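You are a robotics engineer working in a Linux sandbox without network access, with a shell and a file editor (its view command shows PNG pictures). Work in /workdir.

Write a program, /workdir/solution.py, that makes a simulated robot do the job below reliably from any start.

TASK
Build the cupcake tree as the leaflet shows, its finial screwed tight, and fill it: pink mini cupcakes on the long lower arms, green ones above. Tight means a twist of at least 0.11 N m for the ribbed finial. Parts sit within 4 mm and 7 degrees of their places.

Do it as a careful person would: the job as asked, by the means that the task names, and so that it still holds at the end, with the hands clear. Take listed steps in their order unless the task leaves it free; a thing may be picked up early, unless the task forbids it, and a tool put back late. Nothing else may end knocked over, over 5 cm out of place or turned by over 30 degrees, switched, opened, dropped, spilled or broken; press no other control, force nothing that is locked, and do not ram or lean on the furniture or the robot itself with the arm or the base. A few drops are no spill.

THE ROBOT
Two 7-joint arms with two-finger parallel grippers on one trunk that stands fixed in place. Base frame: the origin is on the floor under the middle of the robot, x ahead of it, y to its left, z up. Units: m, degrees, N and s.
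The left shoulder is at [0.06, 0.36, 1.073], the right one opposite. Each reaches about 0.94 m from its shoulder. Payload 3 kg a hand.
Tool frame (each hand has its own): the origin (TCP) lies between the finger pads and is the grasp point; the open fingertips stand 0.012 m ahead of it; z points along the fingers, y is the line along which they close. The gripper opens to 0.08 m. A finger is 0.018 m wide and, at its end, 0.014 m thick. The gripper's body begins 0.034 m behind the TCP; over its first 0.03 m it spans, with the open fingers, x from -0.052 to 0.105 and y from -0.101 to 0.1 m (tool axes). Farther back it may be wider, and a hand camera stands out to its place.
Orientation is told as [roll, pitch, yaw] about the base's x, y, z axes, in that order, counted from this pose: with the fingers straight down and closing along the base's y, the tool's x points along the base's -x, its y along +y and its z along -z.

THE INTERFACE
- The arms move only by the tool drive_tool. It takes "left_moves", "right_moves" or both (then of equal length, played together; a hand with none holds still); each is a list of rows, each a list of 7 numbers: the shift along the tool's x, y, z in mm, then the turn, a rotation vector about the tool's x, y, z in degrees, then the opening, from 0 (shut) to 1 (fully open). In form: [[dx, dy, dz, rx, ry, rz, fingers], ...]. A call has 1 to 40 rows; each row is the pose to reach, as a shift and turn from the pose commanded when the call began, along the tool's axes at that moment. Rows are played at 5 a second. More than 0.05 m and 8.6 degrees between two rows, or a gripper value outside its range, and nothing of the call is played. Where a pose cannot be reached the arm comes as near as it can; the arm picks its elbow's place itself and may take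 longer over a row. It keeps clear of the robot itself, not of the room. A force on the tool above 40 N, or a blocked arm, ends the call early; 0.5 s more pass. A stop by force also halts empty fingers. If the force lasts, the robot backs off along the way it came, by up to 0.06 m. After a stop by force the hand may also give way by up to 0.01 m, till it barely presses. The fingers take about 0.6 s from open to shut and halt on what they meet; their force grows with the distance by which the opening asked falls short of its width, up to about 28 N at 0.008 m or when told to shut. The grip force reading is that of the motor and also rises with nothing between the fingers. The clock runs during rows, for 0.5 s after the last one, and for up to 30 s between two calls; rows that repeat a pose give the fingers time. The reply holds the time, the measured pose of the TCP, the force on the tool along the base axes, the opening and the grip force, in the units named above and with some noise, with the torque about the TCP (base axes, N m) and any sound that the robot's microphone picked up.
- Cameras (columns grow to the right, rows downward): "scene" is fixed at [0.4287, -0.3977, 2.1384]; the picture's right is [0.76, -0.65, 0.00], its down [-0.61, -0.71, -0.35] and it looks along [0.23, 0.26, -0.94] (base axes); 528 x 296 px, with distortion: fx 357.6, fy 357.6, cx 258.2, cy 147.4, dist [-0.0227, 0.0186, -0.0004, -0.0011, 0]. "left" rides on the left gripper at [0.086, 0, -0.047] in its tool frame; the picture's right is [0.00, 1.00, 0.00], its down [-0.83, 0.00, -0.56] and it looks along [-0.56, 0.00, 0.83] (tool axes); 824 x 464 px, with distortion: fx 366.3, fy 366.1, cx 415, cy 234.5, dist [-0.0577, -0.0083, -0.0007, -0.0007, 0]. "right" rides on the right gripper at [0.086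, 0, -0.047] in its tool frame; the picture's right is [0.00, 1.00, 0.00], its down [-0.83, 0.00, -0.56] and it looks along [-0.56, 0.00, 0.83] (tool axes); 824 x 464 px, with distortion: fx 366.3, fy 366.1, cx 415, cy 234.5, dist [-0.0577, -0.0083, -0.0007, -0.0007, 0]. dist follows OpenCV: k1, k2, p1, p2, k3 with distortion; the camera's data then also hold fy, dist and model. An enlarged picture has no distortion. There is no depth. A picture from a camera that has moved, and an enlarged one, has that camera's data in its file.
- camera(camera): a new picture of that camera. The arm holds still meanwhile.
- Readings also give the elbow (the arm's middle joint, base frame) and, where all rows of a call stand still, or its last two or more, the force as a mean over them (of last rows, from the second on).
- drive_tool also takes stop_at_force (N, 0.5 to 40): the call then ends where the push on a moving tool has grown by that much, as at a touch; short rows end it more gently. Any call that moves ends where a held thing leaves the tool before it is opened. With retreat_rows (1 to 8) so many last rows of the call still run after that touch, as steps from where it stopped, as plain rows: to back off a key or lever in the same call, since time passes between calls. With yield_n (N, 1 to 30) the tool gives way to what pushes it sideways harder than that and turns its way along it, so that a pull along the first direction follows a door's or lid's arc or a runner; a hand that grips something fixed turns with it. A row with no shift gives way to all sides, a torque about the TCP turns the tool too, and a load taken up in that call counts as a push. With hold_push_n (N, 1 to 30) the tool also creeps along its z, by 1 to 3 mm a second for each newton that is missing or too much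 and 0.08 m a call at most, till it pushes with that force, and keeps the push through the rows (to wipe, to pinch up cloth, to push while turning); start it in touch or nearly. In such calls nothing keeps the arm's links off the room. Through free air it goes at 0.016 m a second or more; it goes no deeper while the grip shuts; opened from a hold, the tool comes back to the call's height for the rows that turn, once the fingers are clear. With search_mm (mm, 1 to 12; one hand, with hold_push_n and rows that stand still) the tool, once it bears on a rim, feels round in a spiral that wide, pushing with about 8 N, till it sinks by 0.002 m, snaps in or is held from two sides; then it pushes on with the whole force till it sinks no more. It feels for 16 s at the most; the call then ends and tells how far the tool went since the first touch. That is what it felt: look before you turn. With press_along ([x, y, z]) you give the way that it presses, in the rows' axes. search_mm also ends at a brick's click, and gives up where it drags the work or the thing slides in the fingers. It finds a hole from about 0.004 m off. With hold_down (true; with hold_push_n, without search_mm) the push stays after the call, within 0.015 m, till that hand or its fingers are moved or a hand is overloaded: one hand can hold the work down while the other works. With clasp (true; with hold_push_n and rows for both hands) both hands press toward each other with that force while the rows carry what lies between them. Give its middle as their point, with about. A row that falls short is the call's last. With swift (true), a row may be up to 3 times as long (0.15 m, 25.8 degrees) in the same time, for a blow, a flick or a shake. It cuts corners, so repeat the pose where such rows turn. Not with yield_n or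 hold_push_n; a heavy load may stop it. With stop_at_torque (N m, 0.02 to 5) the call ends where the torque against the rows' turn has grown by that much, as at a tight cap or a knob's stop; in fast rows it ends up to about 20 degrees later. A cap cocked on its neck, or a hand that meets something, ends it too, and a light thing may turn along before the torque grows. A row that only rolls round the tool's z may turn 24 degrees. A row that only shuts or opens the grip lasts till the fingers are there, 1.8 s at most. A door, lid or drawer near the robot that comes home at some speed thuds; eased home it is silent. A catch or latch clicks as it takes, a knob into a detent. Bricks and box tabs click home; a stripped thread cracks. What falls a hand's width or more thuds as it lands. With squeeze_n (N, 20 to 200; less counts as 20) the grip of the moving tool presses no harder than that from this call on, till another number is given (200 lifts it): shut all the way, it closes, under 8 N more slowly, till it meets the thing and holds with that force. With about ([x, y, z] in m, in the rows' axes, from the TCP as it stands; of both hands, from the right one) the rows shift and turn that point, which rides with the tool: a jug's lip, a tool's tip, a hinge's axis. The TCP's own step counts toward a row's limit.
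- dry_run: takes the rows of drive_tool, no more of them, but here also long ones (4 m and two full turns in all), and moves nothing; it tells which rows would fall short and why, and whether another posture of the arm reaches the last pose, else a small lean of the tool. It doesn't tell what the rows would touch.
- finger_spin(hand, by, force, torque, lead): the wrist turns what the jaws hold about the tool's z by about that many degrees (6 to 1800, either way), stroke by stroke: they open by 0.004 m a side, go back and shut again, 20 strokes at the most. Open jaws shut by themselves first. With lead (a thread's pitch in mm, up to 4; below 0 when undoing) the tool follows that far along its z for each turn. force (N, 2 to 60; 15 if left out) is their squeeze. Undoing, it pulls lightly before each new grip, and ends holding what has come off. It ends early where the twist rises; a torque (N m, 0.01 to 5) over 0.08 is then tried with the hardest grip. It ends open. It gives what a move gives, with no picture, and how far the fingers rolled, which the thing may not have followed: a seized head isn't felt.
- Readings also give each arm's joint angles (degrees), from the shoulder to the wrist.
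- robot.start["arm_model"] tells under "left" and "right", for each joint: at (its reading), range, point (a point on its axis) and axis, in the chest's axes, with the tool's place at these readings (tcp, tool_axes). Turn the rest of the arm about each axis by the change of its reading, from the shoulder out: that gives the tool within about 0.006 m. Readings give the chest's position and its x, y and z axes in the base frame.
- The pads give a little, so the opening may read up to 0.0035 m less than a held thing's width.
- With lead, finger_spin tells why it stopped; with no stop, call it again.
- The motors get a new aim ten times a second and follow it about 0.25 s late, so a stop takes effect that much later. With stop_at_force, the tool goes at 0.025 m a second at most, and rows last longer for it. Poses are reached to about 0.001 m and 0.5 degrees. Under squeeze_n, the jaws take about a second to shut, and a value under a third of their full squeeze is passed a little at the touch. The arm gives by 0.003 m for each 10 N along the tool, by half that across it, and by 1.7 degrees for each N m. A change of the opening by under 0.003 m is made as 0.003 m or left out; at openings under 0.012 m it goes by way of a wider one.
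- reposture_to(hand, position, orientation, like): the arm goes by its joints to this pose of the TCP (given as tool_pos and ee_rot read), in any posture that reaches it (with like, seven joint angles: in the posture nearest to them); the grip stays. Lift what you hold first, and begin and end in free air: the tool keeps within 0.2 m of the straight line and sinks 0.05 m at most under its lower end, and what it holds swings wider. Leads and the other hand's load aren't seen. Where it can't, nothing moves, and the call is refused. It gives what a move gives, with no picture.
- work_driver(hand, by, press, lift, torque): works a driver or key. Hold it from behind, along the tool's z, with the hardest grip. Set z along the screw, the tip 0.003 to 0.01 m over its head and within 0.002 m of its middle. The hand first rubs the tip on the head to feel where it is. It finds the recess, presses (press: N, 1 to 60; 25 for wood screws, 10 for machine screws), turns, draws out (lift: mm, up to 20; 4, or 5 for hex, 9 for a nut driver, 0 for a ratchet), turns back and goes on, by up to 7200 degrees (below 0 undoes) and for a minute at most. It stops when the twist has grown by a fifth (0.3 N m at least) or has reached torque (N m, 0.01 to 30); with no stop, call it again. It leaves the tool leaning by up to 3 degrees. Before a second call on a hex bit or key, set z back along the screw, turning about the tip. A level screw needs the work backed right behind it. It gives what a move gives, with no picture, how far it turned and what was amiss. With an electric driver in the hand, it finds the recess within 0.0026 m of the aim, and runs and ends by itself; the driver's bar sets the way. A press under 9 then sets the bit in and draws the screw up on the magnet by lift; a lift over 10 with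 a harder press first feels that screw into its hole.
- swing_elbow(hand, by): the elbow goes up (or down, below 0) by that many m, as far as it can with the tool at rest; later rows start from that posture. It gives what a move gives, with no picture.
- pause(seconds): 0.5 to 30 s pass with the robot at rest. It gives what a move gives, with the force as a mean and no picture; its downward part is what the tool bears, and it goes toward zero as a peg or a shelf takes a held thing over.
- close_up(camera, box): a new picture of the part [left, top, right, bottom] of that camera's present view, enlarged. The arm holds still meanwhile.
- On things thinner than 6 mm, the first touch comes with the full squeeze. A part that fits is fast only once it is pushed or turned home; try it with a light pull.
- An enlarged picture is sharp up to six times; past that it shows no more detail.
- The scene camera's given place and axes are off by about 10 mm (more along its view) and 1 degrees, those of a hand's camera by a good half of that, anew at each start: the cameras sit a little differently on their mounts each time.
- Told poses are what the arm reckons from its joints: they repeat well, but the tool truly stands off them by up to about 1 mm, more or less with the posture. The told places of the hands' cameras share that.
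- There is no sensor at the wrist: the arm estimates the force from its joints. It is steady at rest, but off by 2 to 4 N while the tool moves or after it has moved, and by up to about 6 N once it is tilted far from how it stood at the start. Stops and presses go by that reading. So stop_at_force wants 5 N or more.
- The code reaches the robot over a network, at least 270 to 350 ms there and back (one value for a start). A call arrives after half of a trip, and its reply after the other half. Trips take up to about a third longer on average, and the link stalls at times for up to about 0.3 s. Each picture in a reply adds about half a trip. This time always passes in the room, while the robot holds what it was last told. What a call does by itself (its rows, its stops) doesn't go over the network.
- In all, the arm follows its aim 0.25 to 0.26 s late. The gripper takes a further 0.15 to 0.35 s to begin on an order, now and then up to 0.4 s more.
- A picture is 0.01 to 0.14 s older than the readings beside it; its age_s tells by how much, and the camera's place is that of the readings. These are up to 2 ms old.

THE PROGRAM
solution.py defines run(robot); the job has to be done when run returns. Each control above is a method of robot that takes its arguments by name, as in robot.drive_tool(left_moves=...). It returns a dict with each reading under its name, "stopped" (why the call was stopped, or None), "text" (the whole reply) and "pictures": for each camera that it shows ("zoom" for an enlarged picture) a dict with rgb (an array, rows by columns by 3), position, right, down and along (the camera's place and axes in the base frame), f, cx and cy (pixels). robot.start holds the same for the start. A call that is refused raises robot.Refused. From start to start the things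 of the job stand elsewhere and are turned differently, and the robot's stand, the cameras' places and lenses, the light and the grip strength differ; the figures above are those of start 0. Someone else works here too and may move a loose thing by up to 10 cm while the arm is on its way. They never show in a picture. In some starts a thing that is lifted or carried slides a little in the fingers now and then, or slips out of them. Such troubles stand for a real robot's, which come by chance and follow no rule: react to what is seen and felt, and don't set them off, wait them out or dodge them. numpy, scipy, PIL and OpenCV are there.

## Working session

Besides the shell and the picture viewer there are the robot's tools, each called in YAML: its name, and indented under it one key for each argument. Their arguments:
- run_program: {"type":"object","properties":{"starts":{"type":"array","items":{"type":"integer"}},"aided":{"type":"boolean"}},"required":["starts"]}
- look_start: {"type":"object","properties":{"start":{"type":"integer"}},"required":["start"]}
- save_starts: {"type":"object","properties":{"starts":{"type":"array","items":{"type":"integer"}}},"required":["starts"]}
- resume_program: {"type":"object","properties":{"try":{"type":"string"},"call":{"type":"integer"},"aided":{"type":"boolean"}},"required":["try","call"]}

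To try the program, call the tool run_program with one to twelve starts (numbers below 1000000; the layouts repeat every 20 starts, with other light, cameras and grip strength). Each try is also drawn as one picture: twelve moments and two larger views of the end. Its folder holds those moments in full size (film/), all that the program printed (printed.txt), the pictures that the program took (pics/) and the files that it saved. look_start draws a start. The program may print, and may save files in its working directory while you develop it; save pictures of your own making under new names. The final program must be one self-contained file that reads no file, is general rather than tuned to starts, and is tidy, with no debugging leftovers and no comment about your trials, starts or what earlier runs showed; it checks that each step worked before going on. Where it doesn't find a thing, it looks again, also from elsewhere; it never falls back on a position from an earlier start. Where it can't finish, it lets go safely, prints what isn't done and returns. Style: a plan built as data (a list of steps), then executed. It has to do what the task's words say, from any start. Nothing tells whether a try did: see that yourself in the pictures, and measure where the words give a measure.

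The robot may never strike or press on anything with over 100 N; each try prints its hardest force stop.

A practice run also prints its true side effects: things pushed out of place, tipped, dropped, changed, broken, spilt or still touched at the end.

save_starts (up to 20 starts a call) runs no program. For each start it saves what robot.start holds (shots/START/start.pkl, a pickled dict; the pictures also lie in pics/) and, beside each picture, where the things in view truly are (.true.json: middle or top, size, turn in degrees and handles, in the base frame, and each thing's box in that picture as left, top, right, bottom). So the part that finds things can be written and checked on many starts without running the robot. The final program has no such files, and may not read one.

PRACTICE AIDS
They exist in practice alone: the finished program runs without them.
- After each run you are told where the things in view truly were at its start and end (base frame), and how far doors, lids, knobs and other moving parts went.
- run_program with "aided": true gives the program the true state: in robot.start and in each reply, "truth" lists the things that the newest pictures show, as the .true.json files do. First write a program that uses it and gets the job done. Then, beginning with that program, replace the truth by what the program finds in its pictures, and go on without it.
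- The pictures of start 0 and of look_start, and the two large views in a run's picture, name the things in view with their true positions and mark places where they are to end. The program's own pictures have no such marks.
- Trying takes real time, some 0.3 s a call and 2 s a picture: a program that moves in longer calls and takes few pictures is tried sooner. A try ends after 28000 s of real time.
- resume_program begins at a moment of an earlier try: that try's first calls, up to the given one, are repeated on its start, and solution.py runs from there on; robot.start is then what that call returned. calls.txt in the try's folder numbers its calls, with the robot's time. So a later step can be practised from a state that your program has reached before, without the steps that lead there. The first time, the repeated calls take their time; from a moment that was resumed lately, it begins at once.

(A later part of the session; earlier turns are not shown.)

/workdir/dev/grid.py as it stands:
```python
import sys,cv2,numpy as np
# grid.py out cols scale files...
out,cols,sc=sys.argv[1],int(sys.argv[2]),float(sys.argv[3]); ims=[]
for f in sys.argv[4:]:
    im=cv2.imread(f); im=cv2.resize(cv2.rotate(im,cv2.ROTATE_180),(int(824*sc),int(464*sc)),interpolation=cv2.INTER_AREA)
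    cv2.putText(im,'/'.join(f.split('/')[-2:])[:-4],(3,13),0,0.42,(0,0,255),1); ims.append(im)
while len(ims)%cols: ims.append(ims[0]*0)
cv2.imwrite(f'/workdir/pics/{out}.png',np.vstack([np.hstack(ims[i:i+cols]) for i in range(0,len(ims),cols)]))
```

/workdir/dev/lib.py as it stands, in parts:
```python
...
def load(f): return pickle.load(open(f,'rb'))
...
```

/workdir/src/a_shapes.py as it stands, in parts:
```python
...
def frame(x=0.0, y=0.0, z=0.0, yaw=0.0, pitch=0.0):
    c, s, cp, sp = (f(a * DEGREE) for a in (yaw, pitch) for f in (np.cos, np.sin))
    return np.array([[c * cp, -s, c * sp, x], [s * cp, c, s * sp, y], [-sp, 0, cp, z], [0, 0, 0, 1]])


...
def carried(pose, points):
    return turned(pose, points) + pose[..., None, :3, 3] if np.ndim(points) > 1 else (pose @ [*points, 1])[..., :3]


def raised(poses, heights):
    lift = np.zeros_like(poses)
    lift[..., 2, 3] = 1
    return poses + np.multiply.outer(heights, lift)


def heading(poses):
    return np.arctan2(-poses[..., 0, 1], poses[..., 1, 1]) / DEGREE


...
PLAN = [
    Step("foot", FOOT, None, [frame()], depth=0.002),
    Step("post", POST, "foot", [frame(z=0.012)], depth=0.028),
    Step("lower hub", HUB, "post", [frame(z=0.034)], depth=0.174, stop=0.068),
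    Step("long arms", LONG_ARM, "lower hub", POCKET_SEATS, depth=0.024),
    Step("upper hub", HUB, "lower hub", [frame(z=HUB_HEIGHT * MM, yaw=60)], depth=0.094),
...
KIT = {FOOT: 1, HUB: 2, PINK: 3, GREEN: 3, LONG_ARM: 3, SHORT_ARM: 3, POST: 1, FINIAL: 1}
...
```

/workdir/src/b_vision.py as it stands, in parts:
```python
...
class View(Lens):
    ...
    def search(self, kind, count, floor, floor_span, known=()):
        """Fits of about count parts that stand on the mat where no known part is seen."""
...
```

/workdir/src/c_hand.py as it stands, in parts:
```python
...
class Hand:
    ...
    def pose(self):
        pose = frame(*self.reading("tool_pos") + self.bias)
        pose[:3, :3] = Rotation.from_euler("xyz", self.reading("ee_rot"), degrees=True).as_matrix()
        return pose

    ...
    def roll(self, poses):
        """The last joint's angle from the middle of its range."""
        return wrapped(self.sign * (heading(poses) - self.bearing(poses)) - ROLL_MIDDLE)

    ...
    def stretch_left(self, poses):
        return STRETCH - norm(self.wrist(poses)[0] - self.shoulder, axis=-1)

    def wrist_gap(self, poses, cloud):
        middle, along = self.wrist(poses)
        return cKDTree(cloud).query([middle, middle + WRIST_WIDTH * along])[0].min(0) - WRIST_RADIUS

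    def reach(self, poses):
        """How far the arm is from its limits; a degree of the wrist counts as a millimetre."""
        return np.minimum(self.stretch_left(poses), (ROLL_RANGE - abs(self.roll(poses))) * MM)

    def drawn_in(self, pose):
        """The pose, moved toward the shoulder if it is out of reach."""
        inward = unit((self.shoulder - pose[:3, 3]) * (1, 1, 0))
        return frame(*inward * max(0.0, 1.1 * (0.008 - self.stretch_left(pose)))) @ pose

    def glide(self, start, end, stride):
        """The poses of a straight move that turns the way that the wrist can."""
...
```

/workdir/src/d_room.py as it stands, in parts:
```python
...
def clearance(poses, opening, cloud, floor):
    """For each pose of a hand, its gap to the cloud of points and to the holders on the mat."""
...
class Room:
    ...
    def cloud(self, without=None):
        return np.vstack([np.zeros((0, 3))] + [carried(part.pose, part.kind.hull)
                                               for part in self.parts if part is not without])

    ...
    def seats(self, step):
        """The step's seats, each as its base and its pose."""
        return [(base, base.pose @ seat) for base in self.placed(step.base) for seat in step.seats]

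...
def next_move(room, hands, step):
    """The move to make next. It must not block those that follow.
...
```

```bash
cd /workdir/runs; ls 020_start19 | head -50 | tr '\n' ' '; ls 020_start19/pics | tr '\n' ' ' | cut -c1-600; echo; grep -n "long arm\|long" 020_start19/log.txt | sed -n '14,60p' | cut -c1-170
```

```text
007_long.jpg 007_long.pkl 009_long.jpg 009_long.pkl 011_long.jpg 011_long.pkl 013_long.jpg 013_long.pkl 015_long.jpg 015_long.pkl 017_long.jpg 017_long.pkl 019_long.jpg 019_long.pkl 023_hub.jpg 023_hub.pkl 025_hub.jpg 025_hub.pkl 027_hub.jpg 027_hub.pkl 029_hub.jpg 029_hub.pkl 031_hub.jpg 031_hub.pkl 033_hub.jpg 033_hub.pkl 035_hub.jpg 035_hub.pkl 043_foot.jpg 043_foot.pkl 045_foot.jpg 045_foot.pkl 054_foot.jpg 054_foot.pkl 056_foot.jpg 056_foot.pkl 058_post.jpg 058_post.pkl 064_foot.jpg 064_foot.pkl 065_post.jpg 065_post.pkl 072_post.jpg 072_post.pkl 074_post.jpg 074_post.pkl 076_hub.jpg 076_hub.pkl 084_hub.jpg 084_hub.pkl 000_left.json 000_left.png 000_right.json 000_right.png 000_scene.json 000_scene.png 002_left.json 002_left.png 005_right.json 005_right.png 009_zoom.json 009_zoom.png 011_zoom.json 011_zoom.png 014_zoom.json 014_zoom.png 016_zoom.json 016_zoom.png 019_zoom.json 019_zoom.png 021_zoom.json 021_zoom.png 024_zoom.json 024_zoom.png 029_zoom.json 029_zoom.png 032_zoom.json 032_zoom.png 034_zoom.json 034_zoom.png 037_zoom.json 037_zoom.png 039_zoom.json 039_zoom.png 042_zoom.json 042_zoom.png 044_zoom.json 044_zoom.png 048_right.json 048_right.png 050_left.json 050_left.png 055_zoom.json 055_zoom.pn

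73:  pick left long arm [654.41 321.99 780.53] yaw 180 lean -5
74:  #114 long arm e0.95 c1.00 moved [ 1.   0.9 -0.6  0.  -0.   0. ] err [0.42 0.81 0.22] yaw -0.1 (true tilt 0) 
78:  #122 long arm held e0.75 c1.00 moved [-0.4  0.8 -0.  -0.3 -0.1 -0.4] err [0.94 0.74 0.07] yaw -0.5 (true tilt 0) 
82:== long arms call 130 t 267
84:  pick left long arm [653.45 214.16 780.46] yaw -180 lean -5
85:  #137 long arm e0.95 c1.00 moved [ 2.   0.3 -0.5  0.1 -0.  -0.3] err [0.42 0.68 0.29] yaw -0.2 (true tilt 0) 
89:  #148 truth new: [('long cup arm', [0.693, 0.213, 0.776], 0.0, 6)]
91:== long arms call 149 t 312
93:  pick left long arm [654.78 322.13 778.98] yaw 180 lean -5
94:  #156 long arm e0.96 c1.00 moved [0.1 0.7 0.9 0.  0.1 0.1] err [0.8  0.8  0.22] yaw 0.1 (true tilt 0) 
98:  #162 long arm held e0.76 c1.00 moved [-0.4 -0.4  0.1 -0.  -0.1 -0.2] err [0.62 1.34 0.14] yaw -0.2 (true tilt 0) 
102:== long arms call 170 t 360
104:  pick left long arm [654.66 321.92 779.66] yaw 180 lean -5
105:  #177 long arm e0.96 c1.00 moved [ 0.4  0.6  0.2 -0.   0.   0. ] err [1.07 1.16 0.23] yaw -0.2 (true tilt 0) 
108:  #185 long arm held e0.76 c1.00 moved [-0.5 -1.   0.3 -0.2 -0.2 -0.2] err [ 0.47  0.44 -0.36] yaw -0.0 (true tilt 1) 
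111:  #192 long arm e0.85 c1.00 moved [ 1.5 -0.4 -1.9  0.2  1.  -0.2] err [-0.07  1.21 -0.33] yaw 0.1 (true tilt 2) 
112:== long arms call 191 t 410
114:  pick left long arm [635.42 213.18 780.29] yaw -180 lean -5
115:  #197 long arm e0.54 c1.00 moved [ 5.7 -1.1 -1.8 -0.2 -0.3 -1.3] err [ 3.22 -0.15  0.52] yaw -1.2 (true tilt 6) 
116:  #198 long arm e0.55 c1.00 moved [-0.   0.1 -0.3 -0.1 -0.1  0.1] err [ 3.25 -0.12  0.17] yaw -1.1 (true tilt 6) 
119:  #206 truth new: [('long cup arm', [0.767, 0.021, 0.91], 76.0, 6)]
120:  #206 long arm held e0.85 c1.00 moved [ 1.1 -0.3  0.1 -0.1 -6.3 -0.3] err [ 0.64  0.64 -0.06] yaw -0.4 (true tilt 6) 
123:  #213 long arm e0.90 c1.00 moved [ 1.6 -0.7 -1.7 -0.3  1.  -0.5] err [-0.04  1.22 -0.03] yaw -0.2 (true tilt 1) 
182:  #307 long arm e0.80 c1.00 moved [-1.9 -3.4  1.7 -0.2 -0.2 -1.3] err [-0.37  0.03  0.74] yaw 0.3 (true tilt 1) 
192:  #329 long arm e0.90 c1.00 moved [ 0.4 -3.   0.3  0.6  0.4 -1.7] err [ 0.17 -0.16  0.28] yaw -0.6 (true tilt 1) 
201:  #351 long arm e0.89 c1.00 moved [-0.5 -2.8 -0.3  0.3  0.6 -1.4] err [0.59 1.06 0.06] yaw -0.6 (true tilt 1) 
210:  #371 long arm e0.89 c1.00 moved [ 0.1 -0.  -0.   0.2  0.  -0. ] err [ 0.11 -0.23  0.28] yaw -0.6 (true tilt 1) 
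```

```bash
cd /workdir; python3 dev/grid.py slip1 2 0.8 runs/020_start19/137_long.jpg runs/020_start19/197_long.jpg runs/020_start18/171_short.jpg runs/020_start18/175_short.jpg runs/020_start17/064_post.jpg runs/020_start17/090_post.jpg
```

```text
(no output)
```

View /workdir/pics/slip1.png

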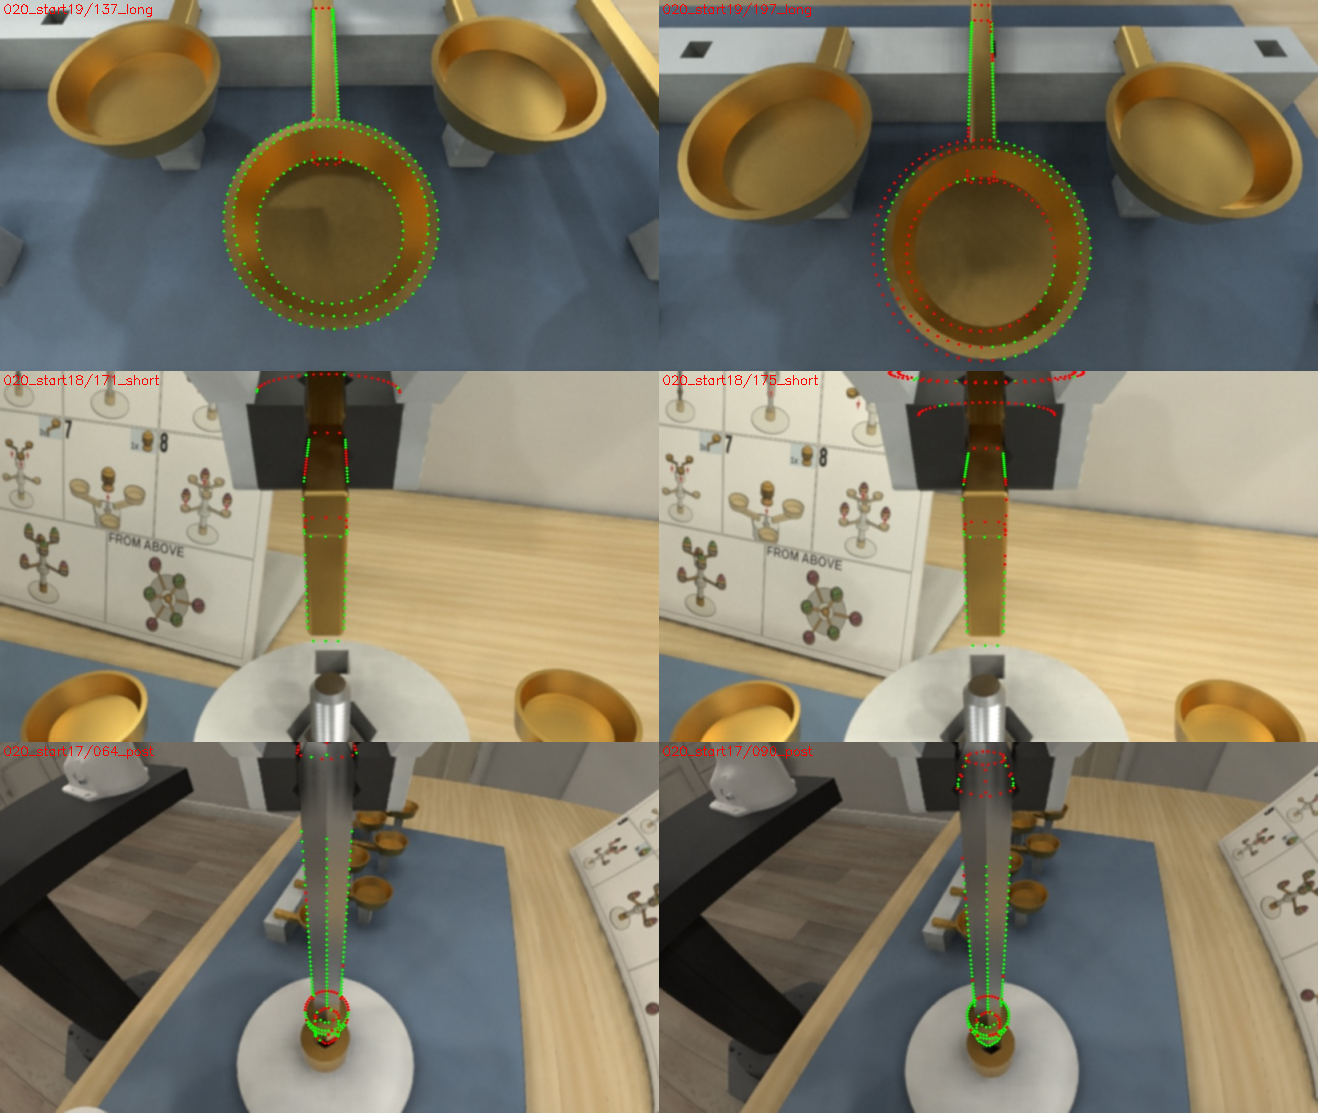

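```bash
cd /workdir/runs; python3 - <<'E'
import re,glob,numpy as np
for f in sorted(glob.glob('020_*/log.txt')):
    prev=''
    for l in open(f):
        if 'holds' in l: first=True
        m=re.search(r'#(\d+) (.*) held e(\S+) c(\S+) moved \[(.*?)\] (?:err \[(.*?)\] yaw (\S+) \(true tilt (\d+))?',l)
        if m and first:
            first=False
            mv=np.array(m[5].split(),float); er=np.array((m[6] or '0 0 0').split(),float)
            if abs(mv).max()>1.8 or abs(er).max()>1.6 or int(m[8] or 0)>1: print(f[9:11],m[1],m[2],m[3],m[4],mv,er,m[7],m[8])
E
grep -c "feel 6 N True off \[[^]]* [12][0-9]\.[0-9]*\]" 020_*/log.txt
```

```text
11 83 hub 0.68 1.00 [ 0.5 -0.5 -0.1  0.2 -0.1  0.3] [-0.21  0.33 -1.61] -2.3 1
11 118 long arm 0.77 1.00 [-0.3 -0.2 -0.7  0.  -3.7 -0.1] [-0.26 -0.34  2.41] -0.0 4
11 136 long arm 0.69 1.00 [-0.1  0.2  0.1 -0.  -0.  -0.1] [0.52 0.53 2.41] -0.2 0
11 156 hub 0.94 1.00 [ 0.2 -0.1 -0.1  0.1 -0.2  0. ] [ 0.01  0.73 -1.75] -0.0 0
11 192 short arm 0.69 1.00 [ 0.5  0.   0.3  0.  -0.1  0. ] [-0.    0.32  1.64] -0.1 0
11 230 finial 0.65 0.97 [ 1.7 -0.  -6.1  0.1  2.  -0. ] [0. 0. 0.] None None
11 251 pink cupcake 0.80 0.81 [-0.4  0.1 -0.7  0.1 -0.6  0. ] [-0.1  -0.4  -0.72] 2.4 2
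11 272 pink cupcake 0.91 0.81 [ 0.5  0.2 -2.6 -0.2 -2.5 -0. ] [-1.05 -0.11 -1.77] -0.1 1
11 292 pink cupcake 0.84 0.69 [-1.8  0.4  0.7 -0.2 -3.2  0. ] [0.58 0.95 0.32] -1.4 2
11 311 pink cupcake 0.91 0.81 [-1.3  0.2 -0.7  0.  -3.1 -0. ] [-1.93 -0.72 -0.18] 1.9 1
11 331 green cupcake 0.76 0.81 [-1.3 -0.   0.6 -0.  -0.8  0. ] [ 1.91 -0.09 -0.21] -2.5 1
11 351 green cupcake 0.89 0.81 [-1.6  0.  -0.1  0.1 -3.2  0. ] [-2.06 -2.05 -0.93] 2.1 2
11 373 green cupcake 0.82 0.81 [ 0.7  0.1 -2.2  0.1 -2.5  0. ] [-0.58  0.07 -1.85] 1.7 1
13 194 short arm 0.46 0.60 [-1.8  0.6  0.9 -0.   0.4 -0.2] [-0.62 -0.54  2.09] -0.5 0
13 273 pink cupcake 0.87 0.95 [ 0.1 -0.1  0.  -0.  -0.6  0. ] [ 0.6  -0.43  0.69] 1.9 2
13 293 pink cupcake 0.88 1.00 [-1.2 -0.4 -1.2 -0.  -2.7  0. ] [-0.2  -0.94  0.21] 1.1 2
13 311 pink cupcake 0.86 1.00 [-0.1  0.5 -1.   0.  -2.5  0. ] [ 1.35  0.33 -0.28] -0.2 1
13 342 pink cupcake 0.89 0.94 [-1.9 -0.   0.2 -0.1 -2.9  0. ] [-0.93 -1.04  1.28] -1.2 2
13 364 green cupcake 0.85 0.97 [ 0.3 -0.1 -0.  -0.  -0.7 -0. ] [0.79 0.78 0.86] 1.2 2
13 385 green cupcake 0.88 0.98 [-1.4 -0.6 -0.3 -0.1 -2.9 -0. ] [-0.85 -1.62  1.05] 2.2 2
13 403 green cupcake 0.89 0.92 [-1.2 -0.   0.3  0.2 -2.8  0. ] [ 0.13 -2.17  0.98] 1.7 1
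15 146 long arm 0.74 1.00 [-0.2 -0.1  0.2 -0.  -0.   0. ] [-0.88  1.42  1.88] -0.1 0
15 260 pink cupcake 0.92 0.77 [-0.  -0.3 -0.6 -0.  -0.6  0. ] [ 0.35 -0.19 -0.13] 2.1 2
15 278 pink cupcake 0.95 0.81 [-0.4  0.5 -0.9  0.  -0.3  0. ] [-0.6  -0.21  0.92] 1.0 2
15 299 pink cupcake 0.88 0.77 [-1.9  0.5  0.2 -0.  -3.1 -0. ] [0.48 3.5  1.28] 0.6 1
15 321 pink cupcake 0.97 0.81 [ 1.1 -1.  -2.2 -0.1  0.2 -0. ] [-0.02 -0.23  0.5 ] 0.7 1
15 358 green cupcake 0.92 0.77 [-0.4 -0.3 -1.3 -0.  -3.1  0. ] [ 0.13 -1.05  0.42] 0.3 1
15 392 green cupcake 0.95 0.76 [-0.5 -0.7 -1.  -0.1 -2.8  0. ] [-0.57 -0.66  0.31] 2.3 1
16 120 long arm 0.75 1.00 [ 0.3 -0.3  0.3  0.   0.1 -0.1] [-0.42 -2.85  3.75] 0.1 1
16 140 long arm 0.75 1.00 [ 0.4  0.1  0.6 -0.3  0.   0.3] [-0.26 -3.    3.35] 0.1 0
16 191 short arm 0.71 1.00 [ 0.7 -0.1  0.4 -0.4 -0.2 -0.1] [-0.15 -2.62  4.14] 0.2 1
16 253 pink cupcake 0.78 1.00 [ 0.6  0.  -0.8  0.  -0.6  0. ] [ 0.45  0.05 -0.42] -1.8 2
16 273 pink cupcake 0.87 1.00 [-1.5 -0.1 -0.3 -0.1 -2.7 -0. ] [-1.9  -1.07  1.05] -0.6 1
16 293 pink cupcake 0.87 0.87 [-1.8  0.1  1.6  0.1 -3.1 -0. ] [-0.53 -1.57  2.57] -1.5 2
16 313 pink cupcake 0.86 1.00 [-0.3 -0.  -1.4 -0.  -3.   0. ] [-0.11  0.04  0.69] -1.4 2
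16 335 green cupcake 0.83 1.00 [ 0.6  0.1 -0.6  0.  -0.4  0. ] [-0.34 -0.29 -0.22] 1.0 2
16 354 green cupcake 0.89 1.00 [-0.6 -0.1 -1.5  0.1 -2.7  0. ] [-0.62 -0.71  0.09] 0.2 1
16 373 green cupcake 0.88 1.00 [-0.8 -0.7 -1.   0.1 -2.9  0. ] [-0.72 -1.12  1.  ] 2.1 1
17 64 post 0.66 0.76 [ 0.6 -0.3 -0.2 -0.   0.5  0.1] [ 0.23 -0.27  3.94] -0.3 1
18 68 post 0.72 0.76 [-2.7 -0.1 -0.6  0.  -1.   0. ] [ 0.52 -0.25 -1.59] -1.0 1
18 101 long arm 0.79 1.00 [-0.5 -0.3 -0.8 -0.9 -4.2  0.3] [0.01 0.57 0.59] -0.3 4
18 122 long arm 0.82 1.00 [-0.2  0.4 -1.   0.  -4.5  0.1] [-0.43 -1.2  -0.32] -0.4 4
18 171 short arm 0.55 0.57 [-1.1  0.3  0.   0.2  2.2 -0.1] [-0.58 -0.59 -0.78] -0.1 0
18 202 short arm 0.57 0.57 [-1.4  0.2  0.4 -0.1  3.4 -0.1] [-1.52 -0.27 -1.68] -0.2 0
19 65 post 0.68 0.68 [-2.  -0.  -2.2 -0.1 -1.   0. ] [-0.2  -0.16 -3.19] 0.4 0
19 206 long arm 0.85 1.00 [ 1.1 -0.3  0.1 -0.1 -6.3 -0.3] [ 0.64  0.64 -0.06] -0.4 6
19 239 short arm 0.58 0.60 [-0.6 -0.1  0.4 -0.   2.9 -0.3] [-1.54 -0.86 -1.42] 0.3 0
19 319 pink cupcake 0.82 0.73 [-1.5  0.4 -0.3  0.  -2.5 -0. ] [ 0.2  -1.14 -0.09] -0.8 2
19 341 pink cupcake 0.89 0.73 [-0.9  0.1 -0.3 -0.  -3.2 -0. ] [-1.58 -1.24 -0.23] 2.2 1
19 363 pink cupcake 0.85 0.84 [-0.8  0.4 -0.4 -0.  -2.8 -0. ] [-0.16  2.11  0.18] -0.7 1
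19 381 pink cupcake 0.85 0.74 [ 0.2  0.4 -0.8 -0.  -3.   0. ] [-0.75 -0.4  -0.42] -1.6 1
19 401 green cupcake 0.84 0.74 [ 0.   0.2 -1.4 -0.2 -0.3  0. ] [-0.08 -0.07 -0.72] 1.2 2
19 421 green cupcake 0.92 0.73 [-0.7  0.6 -0.7  0.  -2.9 -0. ] [ 0.08 -0.4  -0.77] -2.1 1
19 441 green cupcake 0.81 0.73 [-1.6  0.3  0.4 -0.  -3.5 -0. ] [-0.95 -1.97  0.77] 2.4 1
20 176 short arm 0.53 0.63 [-2.5  0.1  1.8 -0.   1.3  0.3] [-1.95 -1.25  0.83] 0.6 0
20 240 finial 0.70 1.00 [ 2.   0.2 -1.7  0.   2.2 -0. ] [0. 0. 0.] None None
20 261 pink cupcake 0.87 0.92 [-0.2 -0.2 -0.4  0.  -0.4  0. ] [ 0.53 -1.25 -0.38] -1.1 2
20 282 pink cupcake 0.90 0.92 [-0.7 -0.6 -0.6 -0.1 -3.1  0. ] [-1.02 -1.34  0.28] 1.6 2
20 304 pink cupcake 0.86 0.81 [-0.6 -0.5 -0.7  0.  -2.5  0. ] [0.42 0.05 0.07] 0.6 1
20 325 pink cupcake 0.89 0.90 [-1.  -0.4 -0.3 -0.1 -3.  -0. ] [-0.23 -0.95 -0.8 ] -1.3 2
20 361 green cupcake 0.91 0.89 [-0.9  0.2 -0.   0.  -3.1  0. ] [-0.11 -2.04  1.  ] 0.3 1
20 383 green cupcake 0.88 0.92 [-1.6  0.6 -0.1  0.  -2.9  0. ] [-0.23 -1.69  0.17] 2.4 1
21 65 post 0.73 0.76 [ 0.2  0.6 -1.3 -0.1  0.1 -0.1] [1.03 0.49 1.63] -0.7 1
21 124 long arm 0.76 1.00 [-0.1 -0.3  0.3 -0.1 -0.1 -0.1] [-0.97 -0.55  1.96] -0.1 1
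21 157 hub 0.77 0.97 [ 0.6  0.3 -0.4 -0.3 -0.6  0.1] [0.04 1.73 0.59] -3.9 1
21 172 short arm 0.39 0.53 [ 2.5  0.4 -2.2  0.1  2.6 -0.1] [ 2.86  1.64 -1.98] -0.1 0
21 192 short arm 0.73 1.00 [ 0.3  0.4  0.1 -0.  -0.  -0. ] [-0.23  0.54  1.66] 0.0 0
21 276 pink cupcake 0.91 0.74 [-0.2 -0.2 -1.  -0.1 -3.3  0. ] [-0.91  0.36  0.65] 1.4 1
21 296 pink cupcake 0.88 0.84 [-0.5 -0.1 -0.6  0.  -2.8 -0. ] [ 0.09  0.32 -0.01] 0.7 1
21 316 pink cupcake 0.91 0.74 [-1.   1.2 -0.2 -0.1 -3.4 -0. ] [-1.22  0.06  1.08] -1.6 2
21 337 green cupcake 0.88 0.76 [-0.7  0.5 -0.7  0.1 -3.3  0. ] [-0.6  -0.23  0.76] -2.1 1
21 357 green cupcake 0.84 0.74 [-0.8 -0.1 -0.7 -0.  -3.3  0. ] [-0.81  0.02  1.28] -0.2 1
21 397 green cupcake 0.87 0.72 [ 0.   0.1 -1.2 -0.  -3.   0. ] [ 0.23  0.51 -0.16] -1.0 2
22 101 long arm 0.80 1.00 [ 0.3 -0.4 -0.3  0.1 -2.5 -0. ] [-0.2  -0.6   0.95] -0.2 3
22 139 long arm 0.79 1.00 [ 1.9  0.2 -0.2 -0.1 -5.6 -0.3] [0.24 0.97 1.21] -0.1 6
22 157 long arm 0.74 1.00 [-0.3 -0.3  0.5 -0.1 -0.1 -0.2] [-0.03  1.69  0.73] -0.4 0
22 192 short arm 0.32 0.72 [ 3.   0.1 -0.   0.2  3.9  0. ] [ 3.49  0.26 -0.45] 0.1 2
22 318 pink cupcake 0.85 0.92 [-2.1 -0.5  0.5 -0.1 -3.3 -0. ] [-2.27 -1.93  1.21] 0.8 2
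22 336 pink cupcake 0.90 0.81 [-1.2  0.3 -0.1  0.  -2.9 -0. ] [0.95 2.44 1.82] -2.2 1
22 354 pink cupcake 0.88 0.97 [-0.3 -0.1 -1.1 -0.1 -2.8 -0. ] [-0.14 -1.62  0.01] -2.2 2
22 392 green cupcake 0.87 0.92 [-0.8 -0.6 -0.1  0.  -2.9 -0. ] [-0.71 -2.28  0.44] -0.3 1
22 413 green cupcake 0.88 0.92 [-1.3 -0.3 -0.   0.  -2.8 -0. ] [-0.04 -1.52  0.71] 0.1 1
020_start11/log.txt:0
020_start13/log.txt:0
020_start15/log.txt:0
020_start16/log.txt:0
020_start17/log.txt:8
020_start18/log.txt:3
020_start19/log.txt:1
020_start20/log.txt:0
020_start21/log.txt:0
020_start22/log.txt:0
```

```bash
cd /workdir; cat dev/lib.py; cat dev/t7.py; sed -n '/== long arms/,/== upper/p' runs/020_start16/log.txt | cut -c1-150 | head -14; grep "fix " runs/020_start16/log.txt;  sed -n '/== long arms/,/== upper/p' runs/020_start19/log.txt | grep -v "stopped in" | cut -c1-150 | tail -22
```

```text
import sys,glob,pickle,time
def source(parts='abcdef'):
    return ''.join(open(f).read() for f in sorted(glob.glob('/workdir/src/?_*.py')) if f.split('/')[-1][0] in parts)
exec(compile(source('abcdef'),'solution','exec'))
np.set_printoptions(precision=2,suppress=True,linewidth=170)
def overlay(v,kind,pose,im=None,edges=None):
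    im=np.clip(v.image,0,255).astype(np.uint8).copy() if im is None else im
    e=kind.edges[kind.edges[:,2]>=kind.sunk-1e-6] if edges is None else edges
    e=v.showing(e,pose); px,ac=v.trace(e,pose); t,ok=v.nearest_edges(px,ac,3)
    tol=max(1.0,0.25*MM*v.scale(carried(pose,kind.mark)))
    for p,q,o in zip(px,t,ok):
        if abs(p).max()<2000: cv2.circle(im,(int(p[0]*16),int(p[1]*16)),18,(0,255,0) if o>0.3 and norm(p-q)<tol else (255,0,0),-1,cv2.LINE_AA,4)
    return im
def kit():
    P=[Part(FOOT,frame(.795,-.05,.75,0)),Part(POST,frame(.855,-.21,.754,30)),Part(HUB,frame(.655,-.19,.75,30)),Part(HUB,frame(.743,-.19,.75,30)),Part(FINIAL,frame(.8,-.31,.75))]
    for y in(-.272,-.347,-.422): P+=[Part(PINK,frame(.655,y,.75)),Part(GREEN,frame(.73,y,.75))]
    for y in(.052,.16,.268): P+=[Part(SHORT_ARM,frame(.655,y,.78)),Part(LONG_ARM,frame(.655,y+.054,.78))]
    return P
def load(f): return pickle.load(open(f,'rb'))
def classes(v):
    C=dict(mat=(60,80,140),pale=(255,255,255),pink=(255,0,255),green=(0,255,0),wood=(120,70,30),paper=(255,0,0),brass=(255,220,0))
    im=np.zeros(v.image.shape,np.uint8)
    for k,m in v.masks.items(): im[m]=C[k]
    return im
# Monte Carlo rehearsal of the planner with noise
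from lib import *
class R: start=load('../shots/0/start.pkl')
hands=[Hand(R,s) for s in('left','right')]
def rehearse(seed,shift=0,cake=False):
    g=np.random.default_rng(seed)
    room=Room(.75,kit()); foot=room.parts[0]
    if shift:
        while True:
            a=g.uniform(0,7); d=g.uniform(.03,.1); p=frame(d*np.cos(a),d*np.sin(a))@foot.pose@frame(yaw=g.uniform(-30,30))
            if cKDTree(room.cloud(foot)[:,:2]).query(p[:2,3])[0]>.08: foot.pose=p; break
    for p in room.parts: p.pose=frame(*g.normal(0,.0012,3))@p.pose@frame(yaw=g.uniform(0,5) if p.kind.soft else g.normal(0,.7))
    t=time.time(); f0=foot.pose[:2,3]*1000; foot.pose,site=choose_site(room,hands,foot); o=['%s->%s %d (%.0fs)'%(f0.round(),(site[:2,3]*1000).round(),heading(site),time.time()-t)]
    foot.pose=site@frame(*g.normal(0,.0007,2),0,g.normal(0,.7)); foot.seat=('foot',0); t=time.time()
    for step in PLAN[1:]:
        n=0; o.append(step.name[:2])
        while room.empty_seats(step) and n<6:
            S=room.seats(step); m=next_move(room,hands,step); n+=1
            o.append('%.0f'%(m.margin*1000)); m.part.pose=S[m.seat][1]@frame(*g.normal(0,.0006,3),g.normal(0,1.5)); m.part.seat=(step.name,m.seat)
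    print(*o,'%.0fs'%(time.time()-t),flush=True)
if __name__=='__main__':
    for s in range(int(sys.argv[1]),int(sys.argv[2])): rehearse(s,len(sys.argv)>3)
    import resource; print(resource.getrusage(0).ru_maxrss)
== long arms call 88 t 186
  #91 hub e0.85 c1.00 moved [ 0.2 -0.2 -0.  -0.2  0.2 -0. ] err [-0.5  -0.25 -0.22] yaw -0.3 (true tilt 0) 
  pick right long arm [652.71 102.96 781.81] yaw -180 lean 0
  #93 long arm e0.96 c1.00 moved [ 1.9  2.3 -1.  -0.  -0.3 -0.2] err [-0.32 -0.23  0.88] yaw 0.2 (true tilt 0) 
  #97 feel 8 N False off [-0.29  0.12  0.01] F [ 0.7 -0.9  0.5] J7 -133 model -144
  holds w 0.0073 f 28.9 J [  19.   71.   38.   46.  -37.   72. -133.]
  #101 long arm held e0.79 c1.00 moved [ 0.7 -0.1  0.5 -0.  -0.   0.1] err [-0.5   0.57  0.29] yaw -0.1 (true tilt 0) 
  #103 drive_tool F [0.1, -0.1, 1.7] w 0.0073 stopped in row 2 (right hand): the force on the tool changed by as much as was asked; the commanded pose
  #103 feel 6 N True off [ 1.02 -0.69  4.31] F [ 0.1 -0.1  1.7] J7 -109 model -121
  #106 long arm e0.94 c1.00 moved [ 1.6 -0.  -2.3 -0.1  1.4  0.3] err [ 0.05 -0.25 -0.15] yaw 0.9 (true tilt 2) 
== long arms call 105 t 219
  #109 hub e0.73 c0.96 moved [-0.   3.3  3.2 -0.7 -0.4 -0.3] err [ 0.21 -3.04  2.95] yaw 0.3 (true tilt 1) 
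  pick left long arm [655.08 319.17 781.29] yaw 180 lean -5
  #112 long arm e0.95 c1.00 moved [ 1.1  0.9  2.4 -0.3 -0.2  0.1] err [ 1.29 -2.31  3.85] yaw -0.2 (true tilt 0) 
  fix left [-3.72 -2.33 -9.7  -0.11  0.38  0.32] target [745.6  211.97 803.07] floor 0.7528
  fix right [ -2.35   1.22 -12.89   0.05  -0.39   0.53] target [ 654.87 -190.23  830.3 ] floor 0.7503
  survey floor 0.7499 17 [('hub', 742, -191, 750, 150), ('pin', 655, -273, 749, -127), ('sho', 655, 269, 779, 0), ('lon', 635, 213, 780, 0), ('sho', 6
== long arms call 170 t 360
  #174 hub e0.79 c0.96 moved [ 0.  -0.2  0.1  0.   0.  -0.1] err [ 0.7   1.13 -0.57] yaw 0.3 (true tilt 1) 
  pick left long arm [654.66 321.92 779.66] yaw 180 lean -5
  #177 long arm e0.96 c1.00 moved [ 0.4  0.6  0.2 -0.   0.   0. ] err [1.07 1.16 0.23] yaw -0.2 (true tilt 0) 
  #180 feel 8 N False off [0.03 0.89 0.36] F [ 0.8  1.3 -0.7] J7 -143 model -177
  holds w 0.0070 f 40.8 J [ -49.   64.   67.   97.  -62.   71. -144.]
  #185 long arm held e0.76 c1.00 moved [-0.5 -1.   0.3 -0.2 -0.2 -0.2] err [ 0.47  0.44 -0.36] yaw -0.0 (true tilt 1) 
  #189 feel 6 N True off [0.35 0.16 5.05] F [ 0.  -0.5 -1. ] J7 70 model 51
  #192 long arm e0.85 c1.00 moved [ 1.5 -0.4 -1.9  0.2  1.  -0.2] err [-0.07  1.21 -0.33] yaw 0.1 (true tilt 2) 
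== long arms call 191 t 410
  #195 hub e0.67 c0.92 moved [ 0.9  0.1 -0.2  0.4  0.3 -0. ] err [ 0.18  0.62 -0.79] yaw 0.3 (true tilt 0) 
  pick left long arm [635.42 213.18 780.29] yaw -180 lean -5
  #197 long arm e0.54 c1.00 moved [ 5.7 -1.1 -1.8 -0.2 -0.3 -1.3] err [ 3.22 -0.15  0.52] yaw -1.2 (true tilt 6) 
  #198 long arm e0.55 c1.00 moved [-0.   0.1 -0.3 -0.1 -0.1  0.1] err [ 3.25 -0.12  0.17] yaw -1.1 (true tilt 6) 
  #202 feel 8 N False off [ 0.85 -0.01 -0.53] F [-0.7  0.3  0.2] J7 -136 model -168
  holds w 0.0070 f 41.5 J [ -39.   63.   65.   97.  -60.   68. -136.]
  #206 truth new: [('long cup arm', [0.767, 0.021, 0.91], 76.0, 6)]
  #206 long arm held e0.85 c1.00 moved [ 1.1 -0.3  0.1 -0.1 -6.3 -0.3] err [ 0.64  0.64 -0.06] yaw -0.4 (true tilt 6) 
  #210 feel 6 N True off [0.38 0.15 6.14] F [ 0.6  0.5 -1.5] J7 -62 model -78
  #213 long arm e0.90 c1.00 moved [ 1.6 -0.7 -1.7 -0.3  1.  -0.5] err [-0.04  1.22 -0.03] yaw -0.2 (true tilt 1) 
== upper hub call 212 t 445
```

```bash
cd /workdir; grep -h "fix " runs/020_*/log.txt | cut -c1-130; sed -n '2,18p' runs/020_start16/log.txt | cut -c1-150
cat > dev/t8.py <<'E'
from lib import *
class R: start=load('../shots/0/start.pkl')
class U(pickle.Unpickler):
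    def persistent_load(s,p): return {k.name:k for k in KIT}[p[1]] if p[0]=='kind' else R if p[0]=='robot' else globals()[p[1]]
def state(run,n): return U(open('/workdir/runs/%s/state%d.pk'%(run,n),'rb')).load()
if __name__=='__main__':
  for run,n in(('020_start19',107),('020_start19',149),('020_start13',104)):
    j=state(run,n); step=PLAN[3]; m=next_move(j.room,j.hands,step); h=m.hand; seat=j.room.seats(step)[m.seat][1]
    print(m.margin,h.side,m.part.pose[:3,3],seat[:3,3],heading(seat))
    h.load=m.part; h.grip=m.grip; h.aim=raised(m.part.pose@m.grip,.055); h.opening=0
    end=seat@frame(z=.036)@m.grip; cloud=j.room.cloud(h.load)
    print(h.roll(h.aim),h.roll(end),h.stretch_left(end),h.wrist_gap(end[None],cloud),clearance(end[None],0,cloud,.75))
    for H in(0,.03,.09):
      c=[h.aim,*(h.drawn_in(raised(p,end[2,3]+H-p[2,3])) for p in(h.aim,end)),end]
      P=np.array([p for l in zip(c,c[1:]) for p in h.glide(*l,.015)])
      print(H,h.reach(P).min(),h.wrist_gap(P,cloud).min(),clearance(P,0,cloud,.75).min(),cKDTree(cloud).query(carried(P@inv(h.grip),h.load.kind.hull))[0].min(1)[-12:]*1000)
E
cd dev; python3 t8.py
```

```text
  fix left [ 2.48 -1.81 13.33 -0.52  0.19  0.36] target [745.82 213.86 802.32] floor 0.7520
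  fix right [-0.35  1.06  4.83 -0.23  0.2   0.23] target [ 654.33 -189.79  828.96] floor 0.7490
  fix left [ 3.62  4.86 -2.01 -0.27 -0.44 -0.65] target [746.05 214.09 801.06] floor 0.7508
  fix right [-1.98  4.82 -1.43 -0.06  0.2  -0.24] target [ 655.16 -190.28  830.54] floor 0.7505
  fix left [ 1.18  1.25  6.15 -0.09 -0.78 -0.36] target [744.85 214.66 801.9 ] floor 0.7516
  fix right [ 1.7  -1.39  0.89  0.62  0.16  0.84] target [ 654.73 -190.13  830.12] floor 0.7501
  fix left [-3.72 -2.33 -9.7  -0.11  0.38  0.32] target [745.6  211.97 803.07] floor 0.7528
  fix right [ -2.35   1.22 -12.89   0.05  -0.39   0.53] target [ 654.87 -190.23  830.3 ] floor 0.7503
  fix left [ -0.41   3.11 -10.3   -0.42   0.19  -0.53] target [745.35 213.83 801.66] floor 0.7514
  fix right [ 0.44 -2.62  7.21 -0.6  -0.14  0.26] target [ 654.26 -189.68  829.67] floor 0.7497
  fix left [-1.24  2.75  3.68 -0.67  0.33 -0.52] target [744.48 212.88 800.24] floor 0.7499
  fix right [-0.86 -4.16  3.32  0.39  0.21 -0.17] target [ 655.13 -189.44  830.06] floor 0.7501
  fix left [ 3.19  4.58  7.08 -0.45 -0.25  0.44] target [745.26 214.67 800.55] floor 0.7503
  fix right [-4.73 -0.95 10.19  0.14 -0.47 -0.63] target [ 654.6  -190.38  829.62] floor 0.7496
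  fix left [-0.83  5.    9.93  0.18  0.19  0.37] target [745.64 212.88 801.  ] floor 0.7507
  fix right [-1.53  3.28  0.21 -0.15  0.29  0.11] target [ 655.11 -190.89  829.86] floor 0.7499
  fix left [ 3.85 -3.43 -5.12 -0.82  0.31 -0.3 ] target [744.73 213.58 801.9 ] floor 0.7516
  fix right [-0.02 -6.27 -2.07 -0.18 -0.02 -0.31] target [ 655.11 -189.41  830.71] floor 0.7507
  fix left [ 1.34 -0.53  0.58  0.12 -0.24 -0.04] target [745.4  214.38 801.34] floor 0.7510
  fix right [ 1.64  2.33 -6.54  0.44  0.38  0.4 ] target [ 655.02 -191.16  830.51] floor 0.7505
  #7 long arm e0.88 c1.00 moved [ 0.5  1.9  7.3 -0.5  0.2  0.1] err [ 7.94 -0.36 -4.7 ] yaw 0.5 (true tilt 0) 
     misfit 0.02 [-0.2  -0.38  0.47 -0.01  0.12  0.09]
  #9 long arm e0.87 c1.00 moved [-5.3  5.4  0.1 -0.3 -0.2 -0. ] err [ 2.71  5.27 -5.34] yaw 0.5 (true tilt 0) 
     misfit 0.02 [-2.75 -6.28 -4.22  0.04  0.17  0.14]
  #11 long arm e0.94 c1.00 moved [ 2.1  0.2  0.8 -0.1  0.2 -1.1] err [ 2.2  -1.48 -3.84] yaw -0.6 (true tilt 0) 
     misfit 0.11 [ -2.8   -2.46 -11.13  -0.28   0.19   0.53]
  #13 long arm e0.90 c0.68 moved [ 0.2  0.7 -0.2 -0.1  0.  -0.7] err [ 0.69 -0.66  3.86] yaw -0.8 (true tilt 0) 
     misfit 0.13 [ -3.66  -0.51 -11.56  -0.06   0.46   0.39]
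  #15 long arm e0.92 c1.00 moved [-0.4 -1.6 -0.8 -0.  -0.4 -0.4] err [ 0.44 -2.93  4.48] yaw -0.4 (true tilt 0) 
     misfit 0.14 [-3.44 -4.45 -7.69 -0.38  0.37  0.74]
  #17 long arm e0.92 c1.00 moved [-0.4 -1.  -1.1 -0.6  0.4  0.4] err [ 0.34 -2.94  0.02] yaw -0.1 (true tilt 0) 
     misfit 0.19 [-3.72 -2.33 -9.7  -0.11  0.38  0.32]
  fix left [-3.72 -2.33 -9.7  -0.11  0.38  0.32] target [745.6  211.97 803.07] floor 0.7528
  #21 hub e0.99 c1.00 moved [ 3.7 -1.4  0.6  0.   0.1  0.1] err [  6.48   3.72 -11.36] yaw 0.8 (true tilt 0) 
     misfit 0.01 [-0.05 -0.31 -0.14 -0.05  0.    0.  ]
  #23 hub e0.95 c1.00 moved [-3.9  1.6 -1.1  0.3 -0.1 -0.1] err [  2.18   3.31 -12.45] yaw 0.7 (true tilt 0) 
     misfit 0.03 [ -0.03   2.2  -12.5    0.18  -0.32   0.1 ]
0.00967036630089401 left [0.65 0.32 0.78] [ 0.73 -0.06  0.88] -163.82323244121835
-131.71770788994428 95.65430836891778 0.058262251244343255 [0.16] [0.02]
0 0.024282292110055722 0.1641988142990515 0.012155848555266857 [59.5  48.06 37.57 28.13 19.98 14.   12.24 12.24  6.88  5.59  9.57  9.57]
0.03 0.024282292110055722 0.1641988142990515 0.01619388349354267 [55.06 44.76 35.24 26.5  18.72 12.72  6.8   5.58  9.57  9.79  9.52  9.57]
0.09 0.024282292110055722 0.1641988142990515 0.01619388349354267 [33.97 26.52 20.49 15.83 13.68 16.38 14.04 10.13  9.88  9.57  9.68  9.57]
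0.007859608177095002 left [0.65 0.32 0.78] [ 0.73 -0.05  0.88] -163.5540126482622
-131.6371697592051 95.84713313969291 0.05430243307632676 [0.16] [0.01]
0 0.024362830240794893 0.1624011140052034 0.010176505893468857 [59.08 47.67 37.21 27.79 19.66 13.68 11.98 11.38  6.15  4.02  7.82  7.82]
0.03 0.024362830240794893 0.1624011140052034 0.014228175394237041 [54.75 44.53 34.99 26.19 18.22 11.74  5.73  3.93  7.84  8.13  7.86  7.82]
0.09 0.024362830240794893 0.1624011140052034 0.014228175394237041 [33.65 26.04 19.71 15.07 12.31 14.88 12.49  8.61  8.42  7.84  8.12  7.82]
0.009867077738225314 left [0.66 0.32 0.78] [ 0.73 -0.06  0.88] -164.1162360816038
-131.87721781231397 95.3360506164737 0.0576084134403525 [0.16] [0.02]
0 0.02412278218768603 0.16460372082971664 0.012392758391797543 [59.99 48.5  37.97 28.47 20.28 14.24 12.39 12.33  7.14  5.91  9.69  9.69]
0.03 0.02412278218768603 0.16460372082971664 0.01617405004799366 [55.45 45.24 35.7  26.96 19.16 12.74  7.47  5.87  9.68  9.81  9.69  9.69]
0.09 0.02412278218768603 0.16460372082971664 0.01617405004799366 [25.73 19.35 15.42 13.82 16.16 14.14 10.48 10.14  9.79  9.69  9.69  9.69]
```

```bash
cd /workdir/runs; ls 020_start22/film; grep -n "left the tool" -B2 -A2 020_start22/calls.txt | cut -c1-300 | head -20; sed -n '150,158p' 020_start22/calls.txt | cut -c1-250; ls 020_start22 | grep -v "jpg\|pkl\|state"
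```

```text
00_0s.png
01_40s.png
02_65s.png
03_129s.png
04_162s.png
05_207s.png
06_264s.png
07_330s.png
08_410s.png
09_662s.png
10_834s.png
11_979s.png
150 314.5 s drive_tool
151 315.6 s drive_tool
152 316.6 s drive_tool
153 319.0 s drive_tool
154 320.8 s drive_tool
155 322.6 s drive_tool
156 325.9 s drive_tool
157 326.2 s camera
158 327.8 s drive_tool
calls.txt
film
film.png
log.txt
pics
printed.txt
solution.py
```

View /workdir/runs/020_start22/film.png

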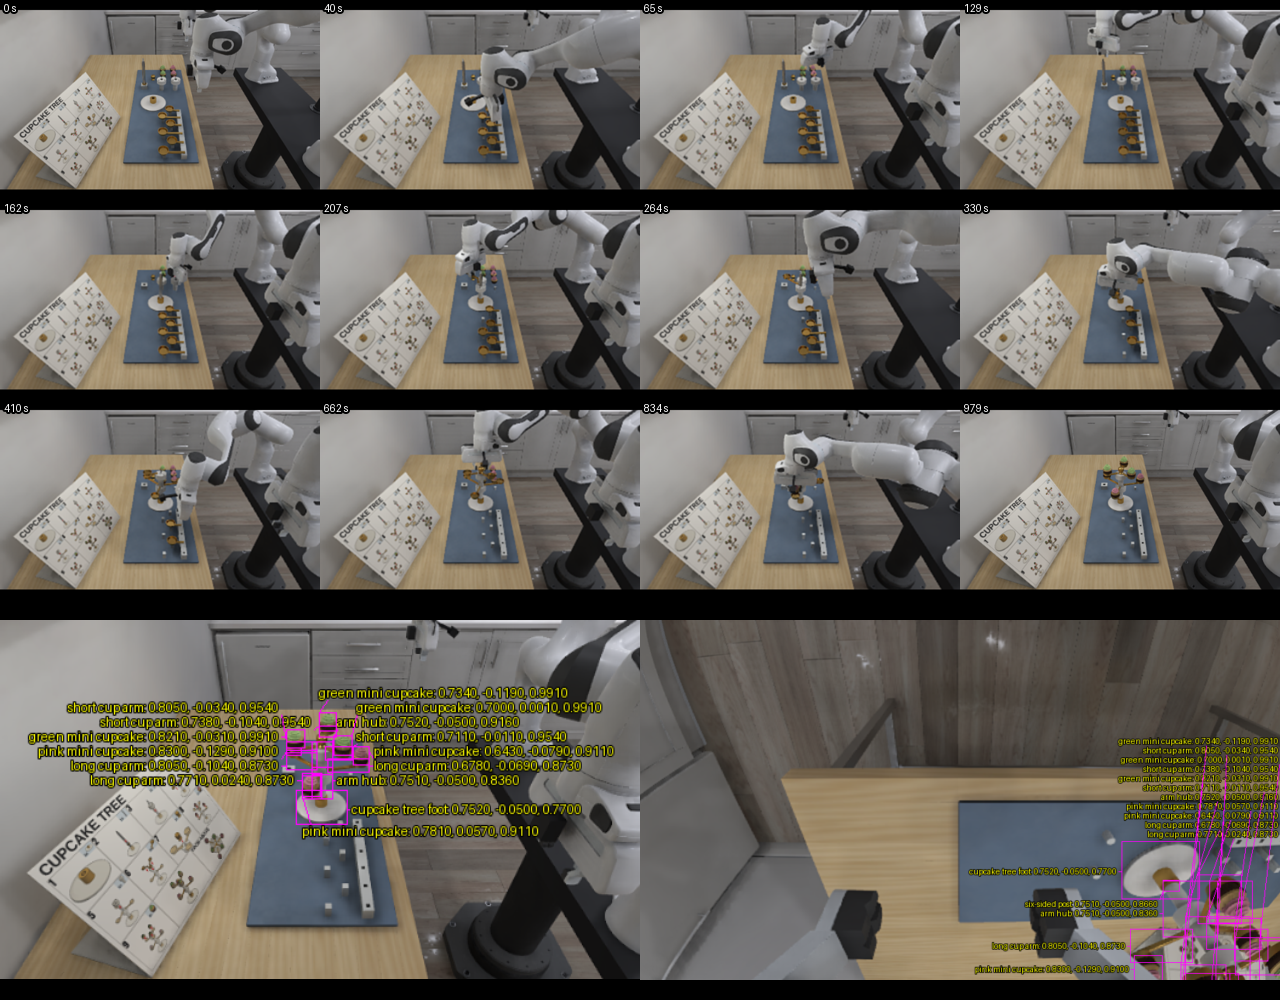

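```bash
cd /workdir/dev; cat > t9.py <<'E'
from lib import *
K={k.name:k for k in KIT}
def peg_views():
    out=[]
    for f in sorted(glob.glob('/workdir/runs/0[12]*/*_short.pkl')+glob.glob('/workdir/runs/0[12]*/*_long.pkl')):
        d=load(f)
        if d['pivot'] is not None and (inv(d['pivot'])@d['guess'])[0,0]>0: out.append((f,d))
    return out
if __name__=='__main__':
    V=peg_views(); print([f[14:-4] for f,d in V])
    ims=[]
    for f,d in V:
        if int(f.split('/')[-1][:3]) in(171,172,192,176,194,239) and '020_' in f:
            im=d['pic']['rgb']; ims.append(cv2.resize(im[0:400,310:510],None,fx=1.5,fy=1.5,interpolation=cv2.INTER_CUBIC))
    cv2.imwrite('../pics/peg.png',np.hstack(ims[:5])[...,::-1])
E
python3 t9.py
```

```text
['013_start2/168_short', '015_start10/169_short', '015_start12/172_short', '020_start11/173_short', '020_start13/194_short', '020_start15/181_short', '020_start16/173_short', '020_start18/171_short', '020_start18/175_short', '020_start18/176_short', '020_start18/178_short', '020_start18/179_short', '020_start18/180_short', '020_start18/181_short', '020_start18/182_short', '020_start18/202_short', '020_start18/206_short', '020_start18/207_short', '020_start18/209_short', '020_start18/210_short', '020_start18/211_short', '020_start18/212_short', '020_start19/239_short', '020_start20/176_short', '020_start20/180_short', '020_start20/186_short', '020_start20/190_short', '020_start21/172_short', '020_start22/192_short', '020_start22/193_short']
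```

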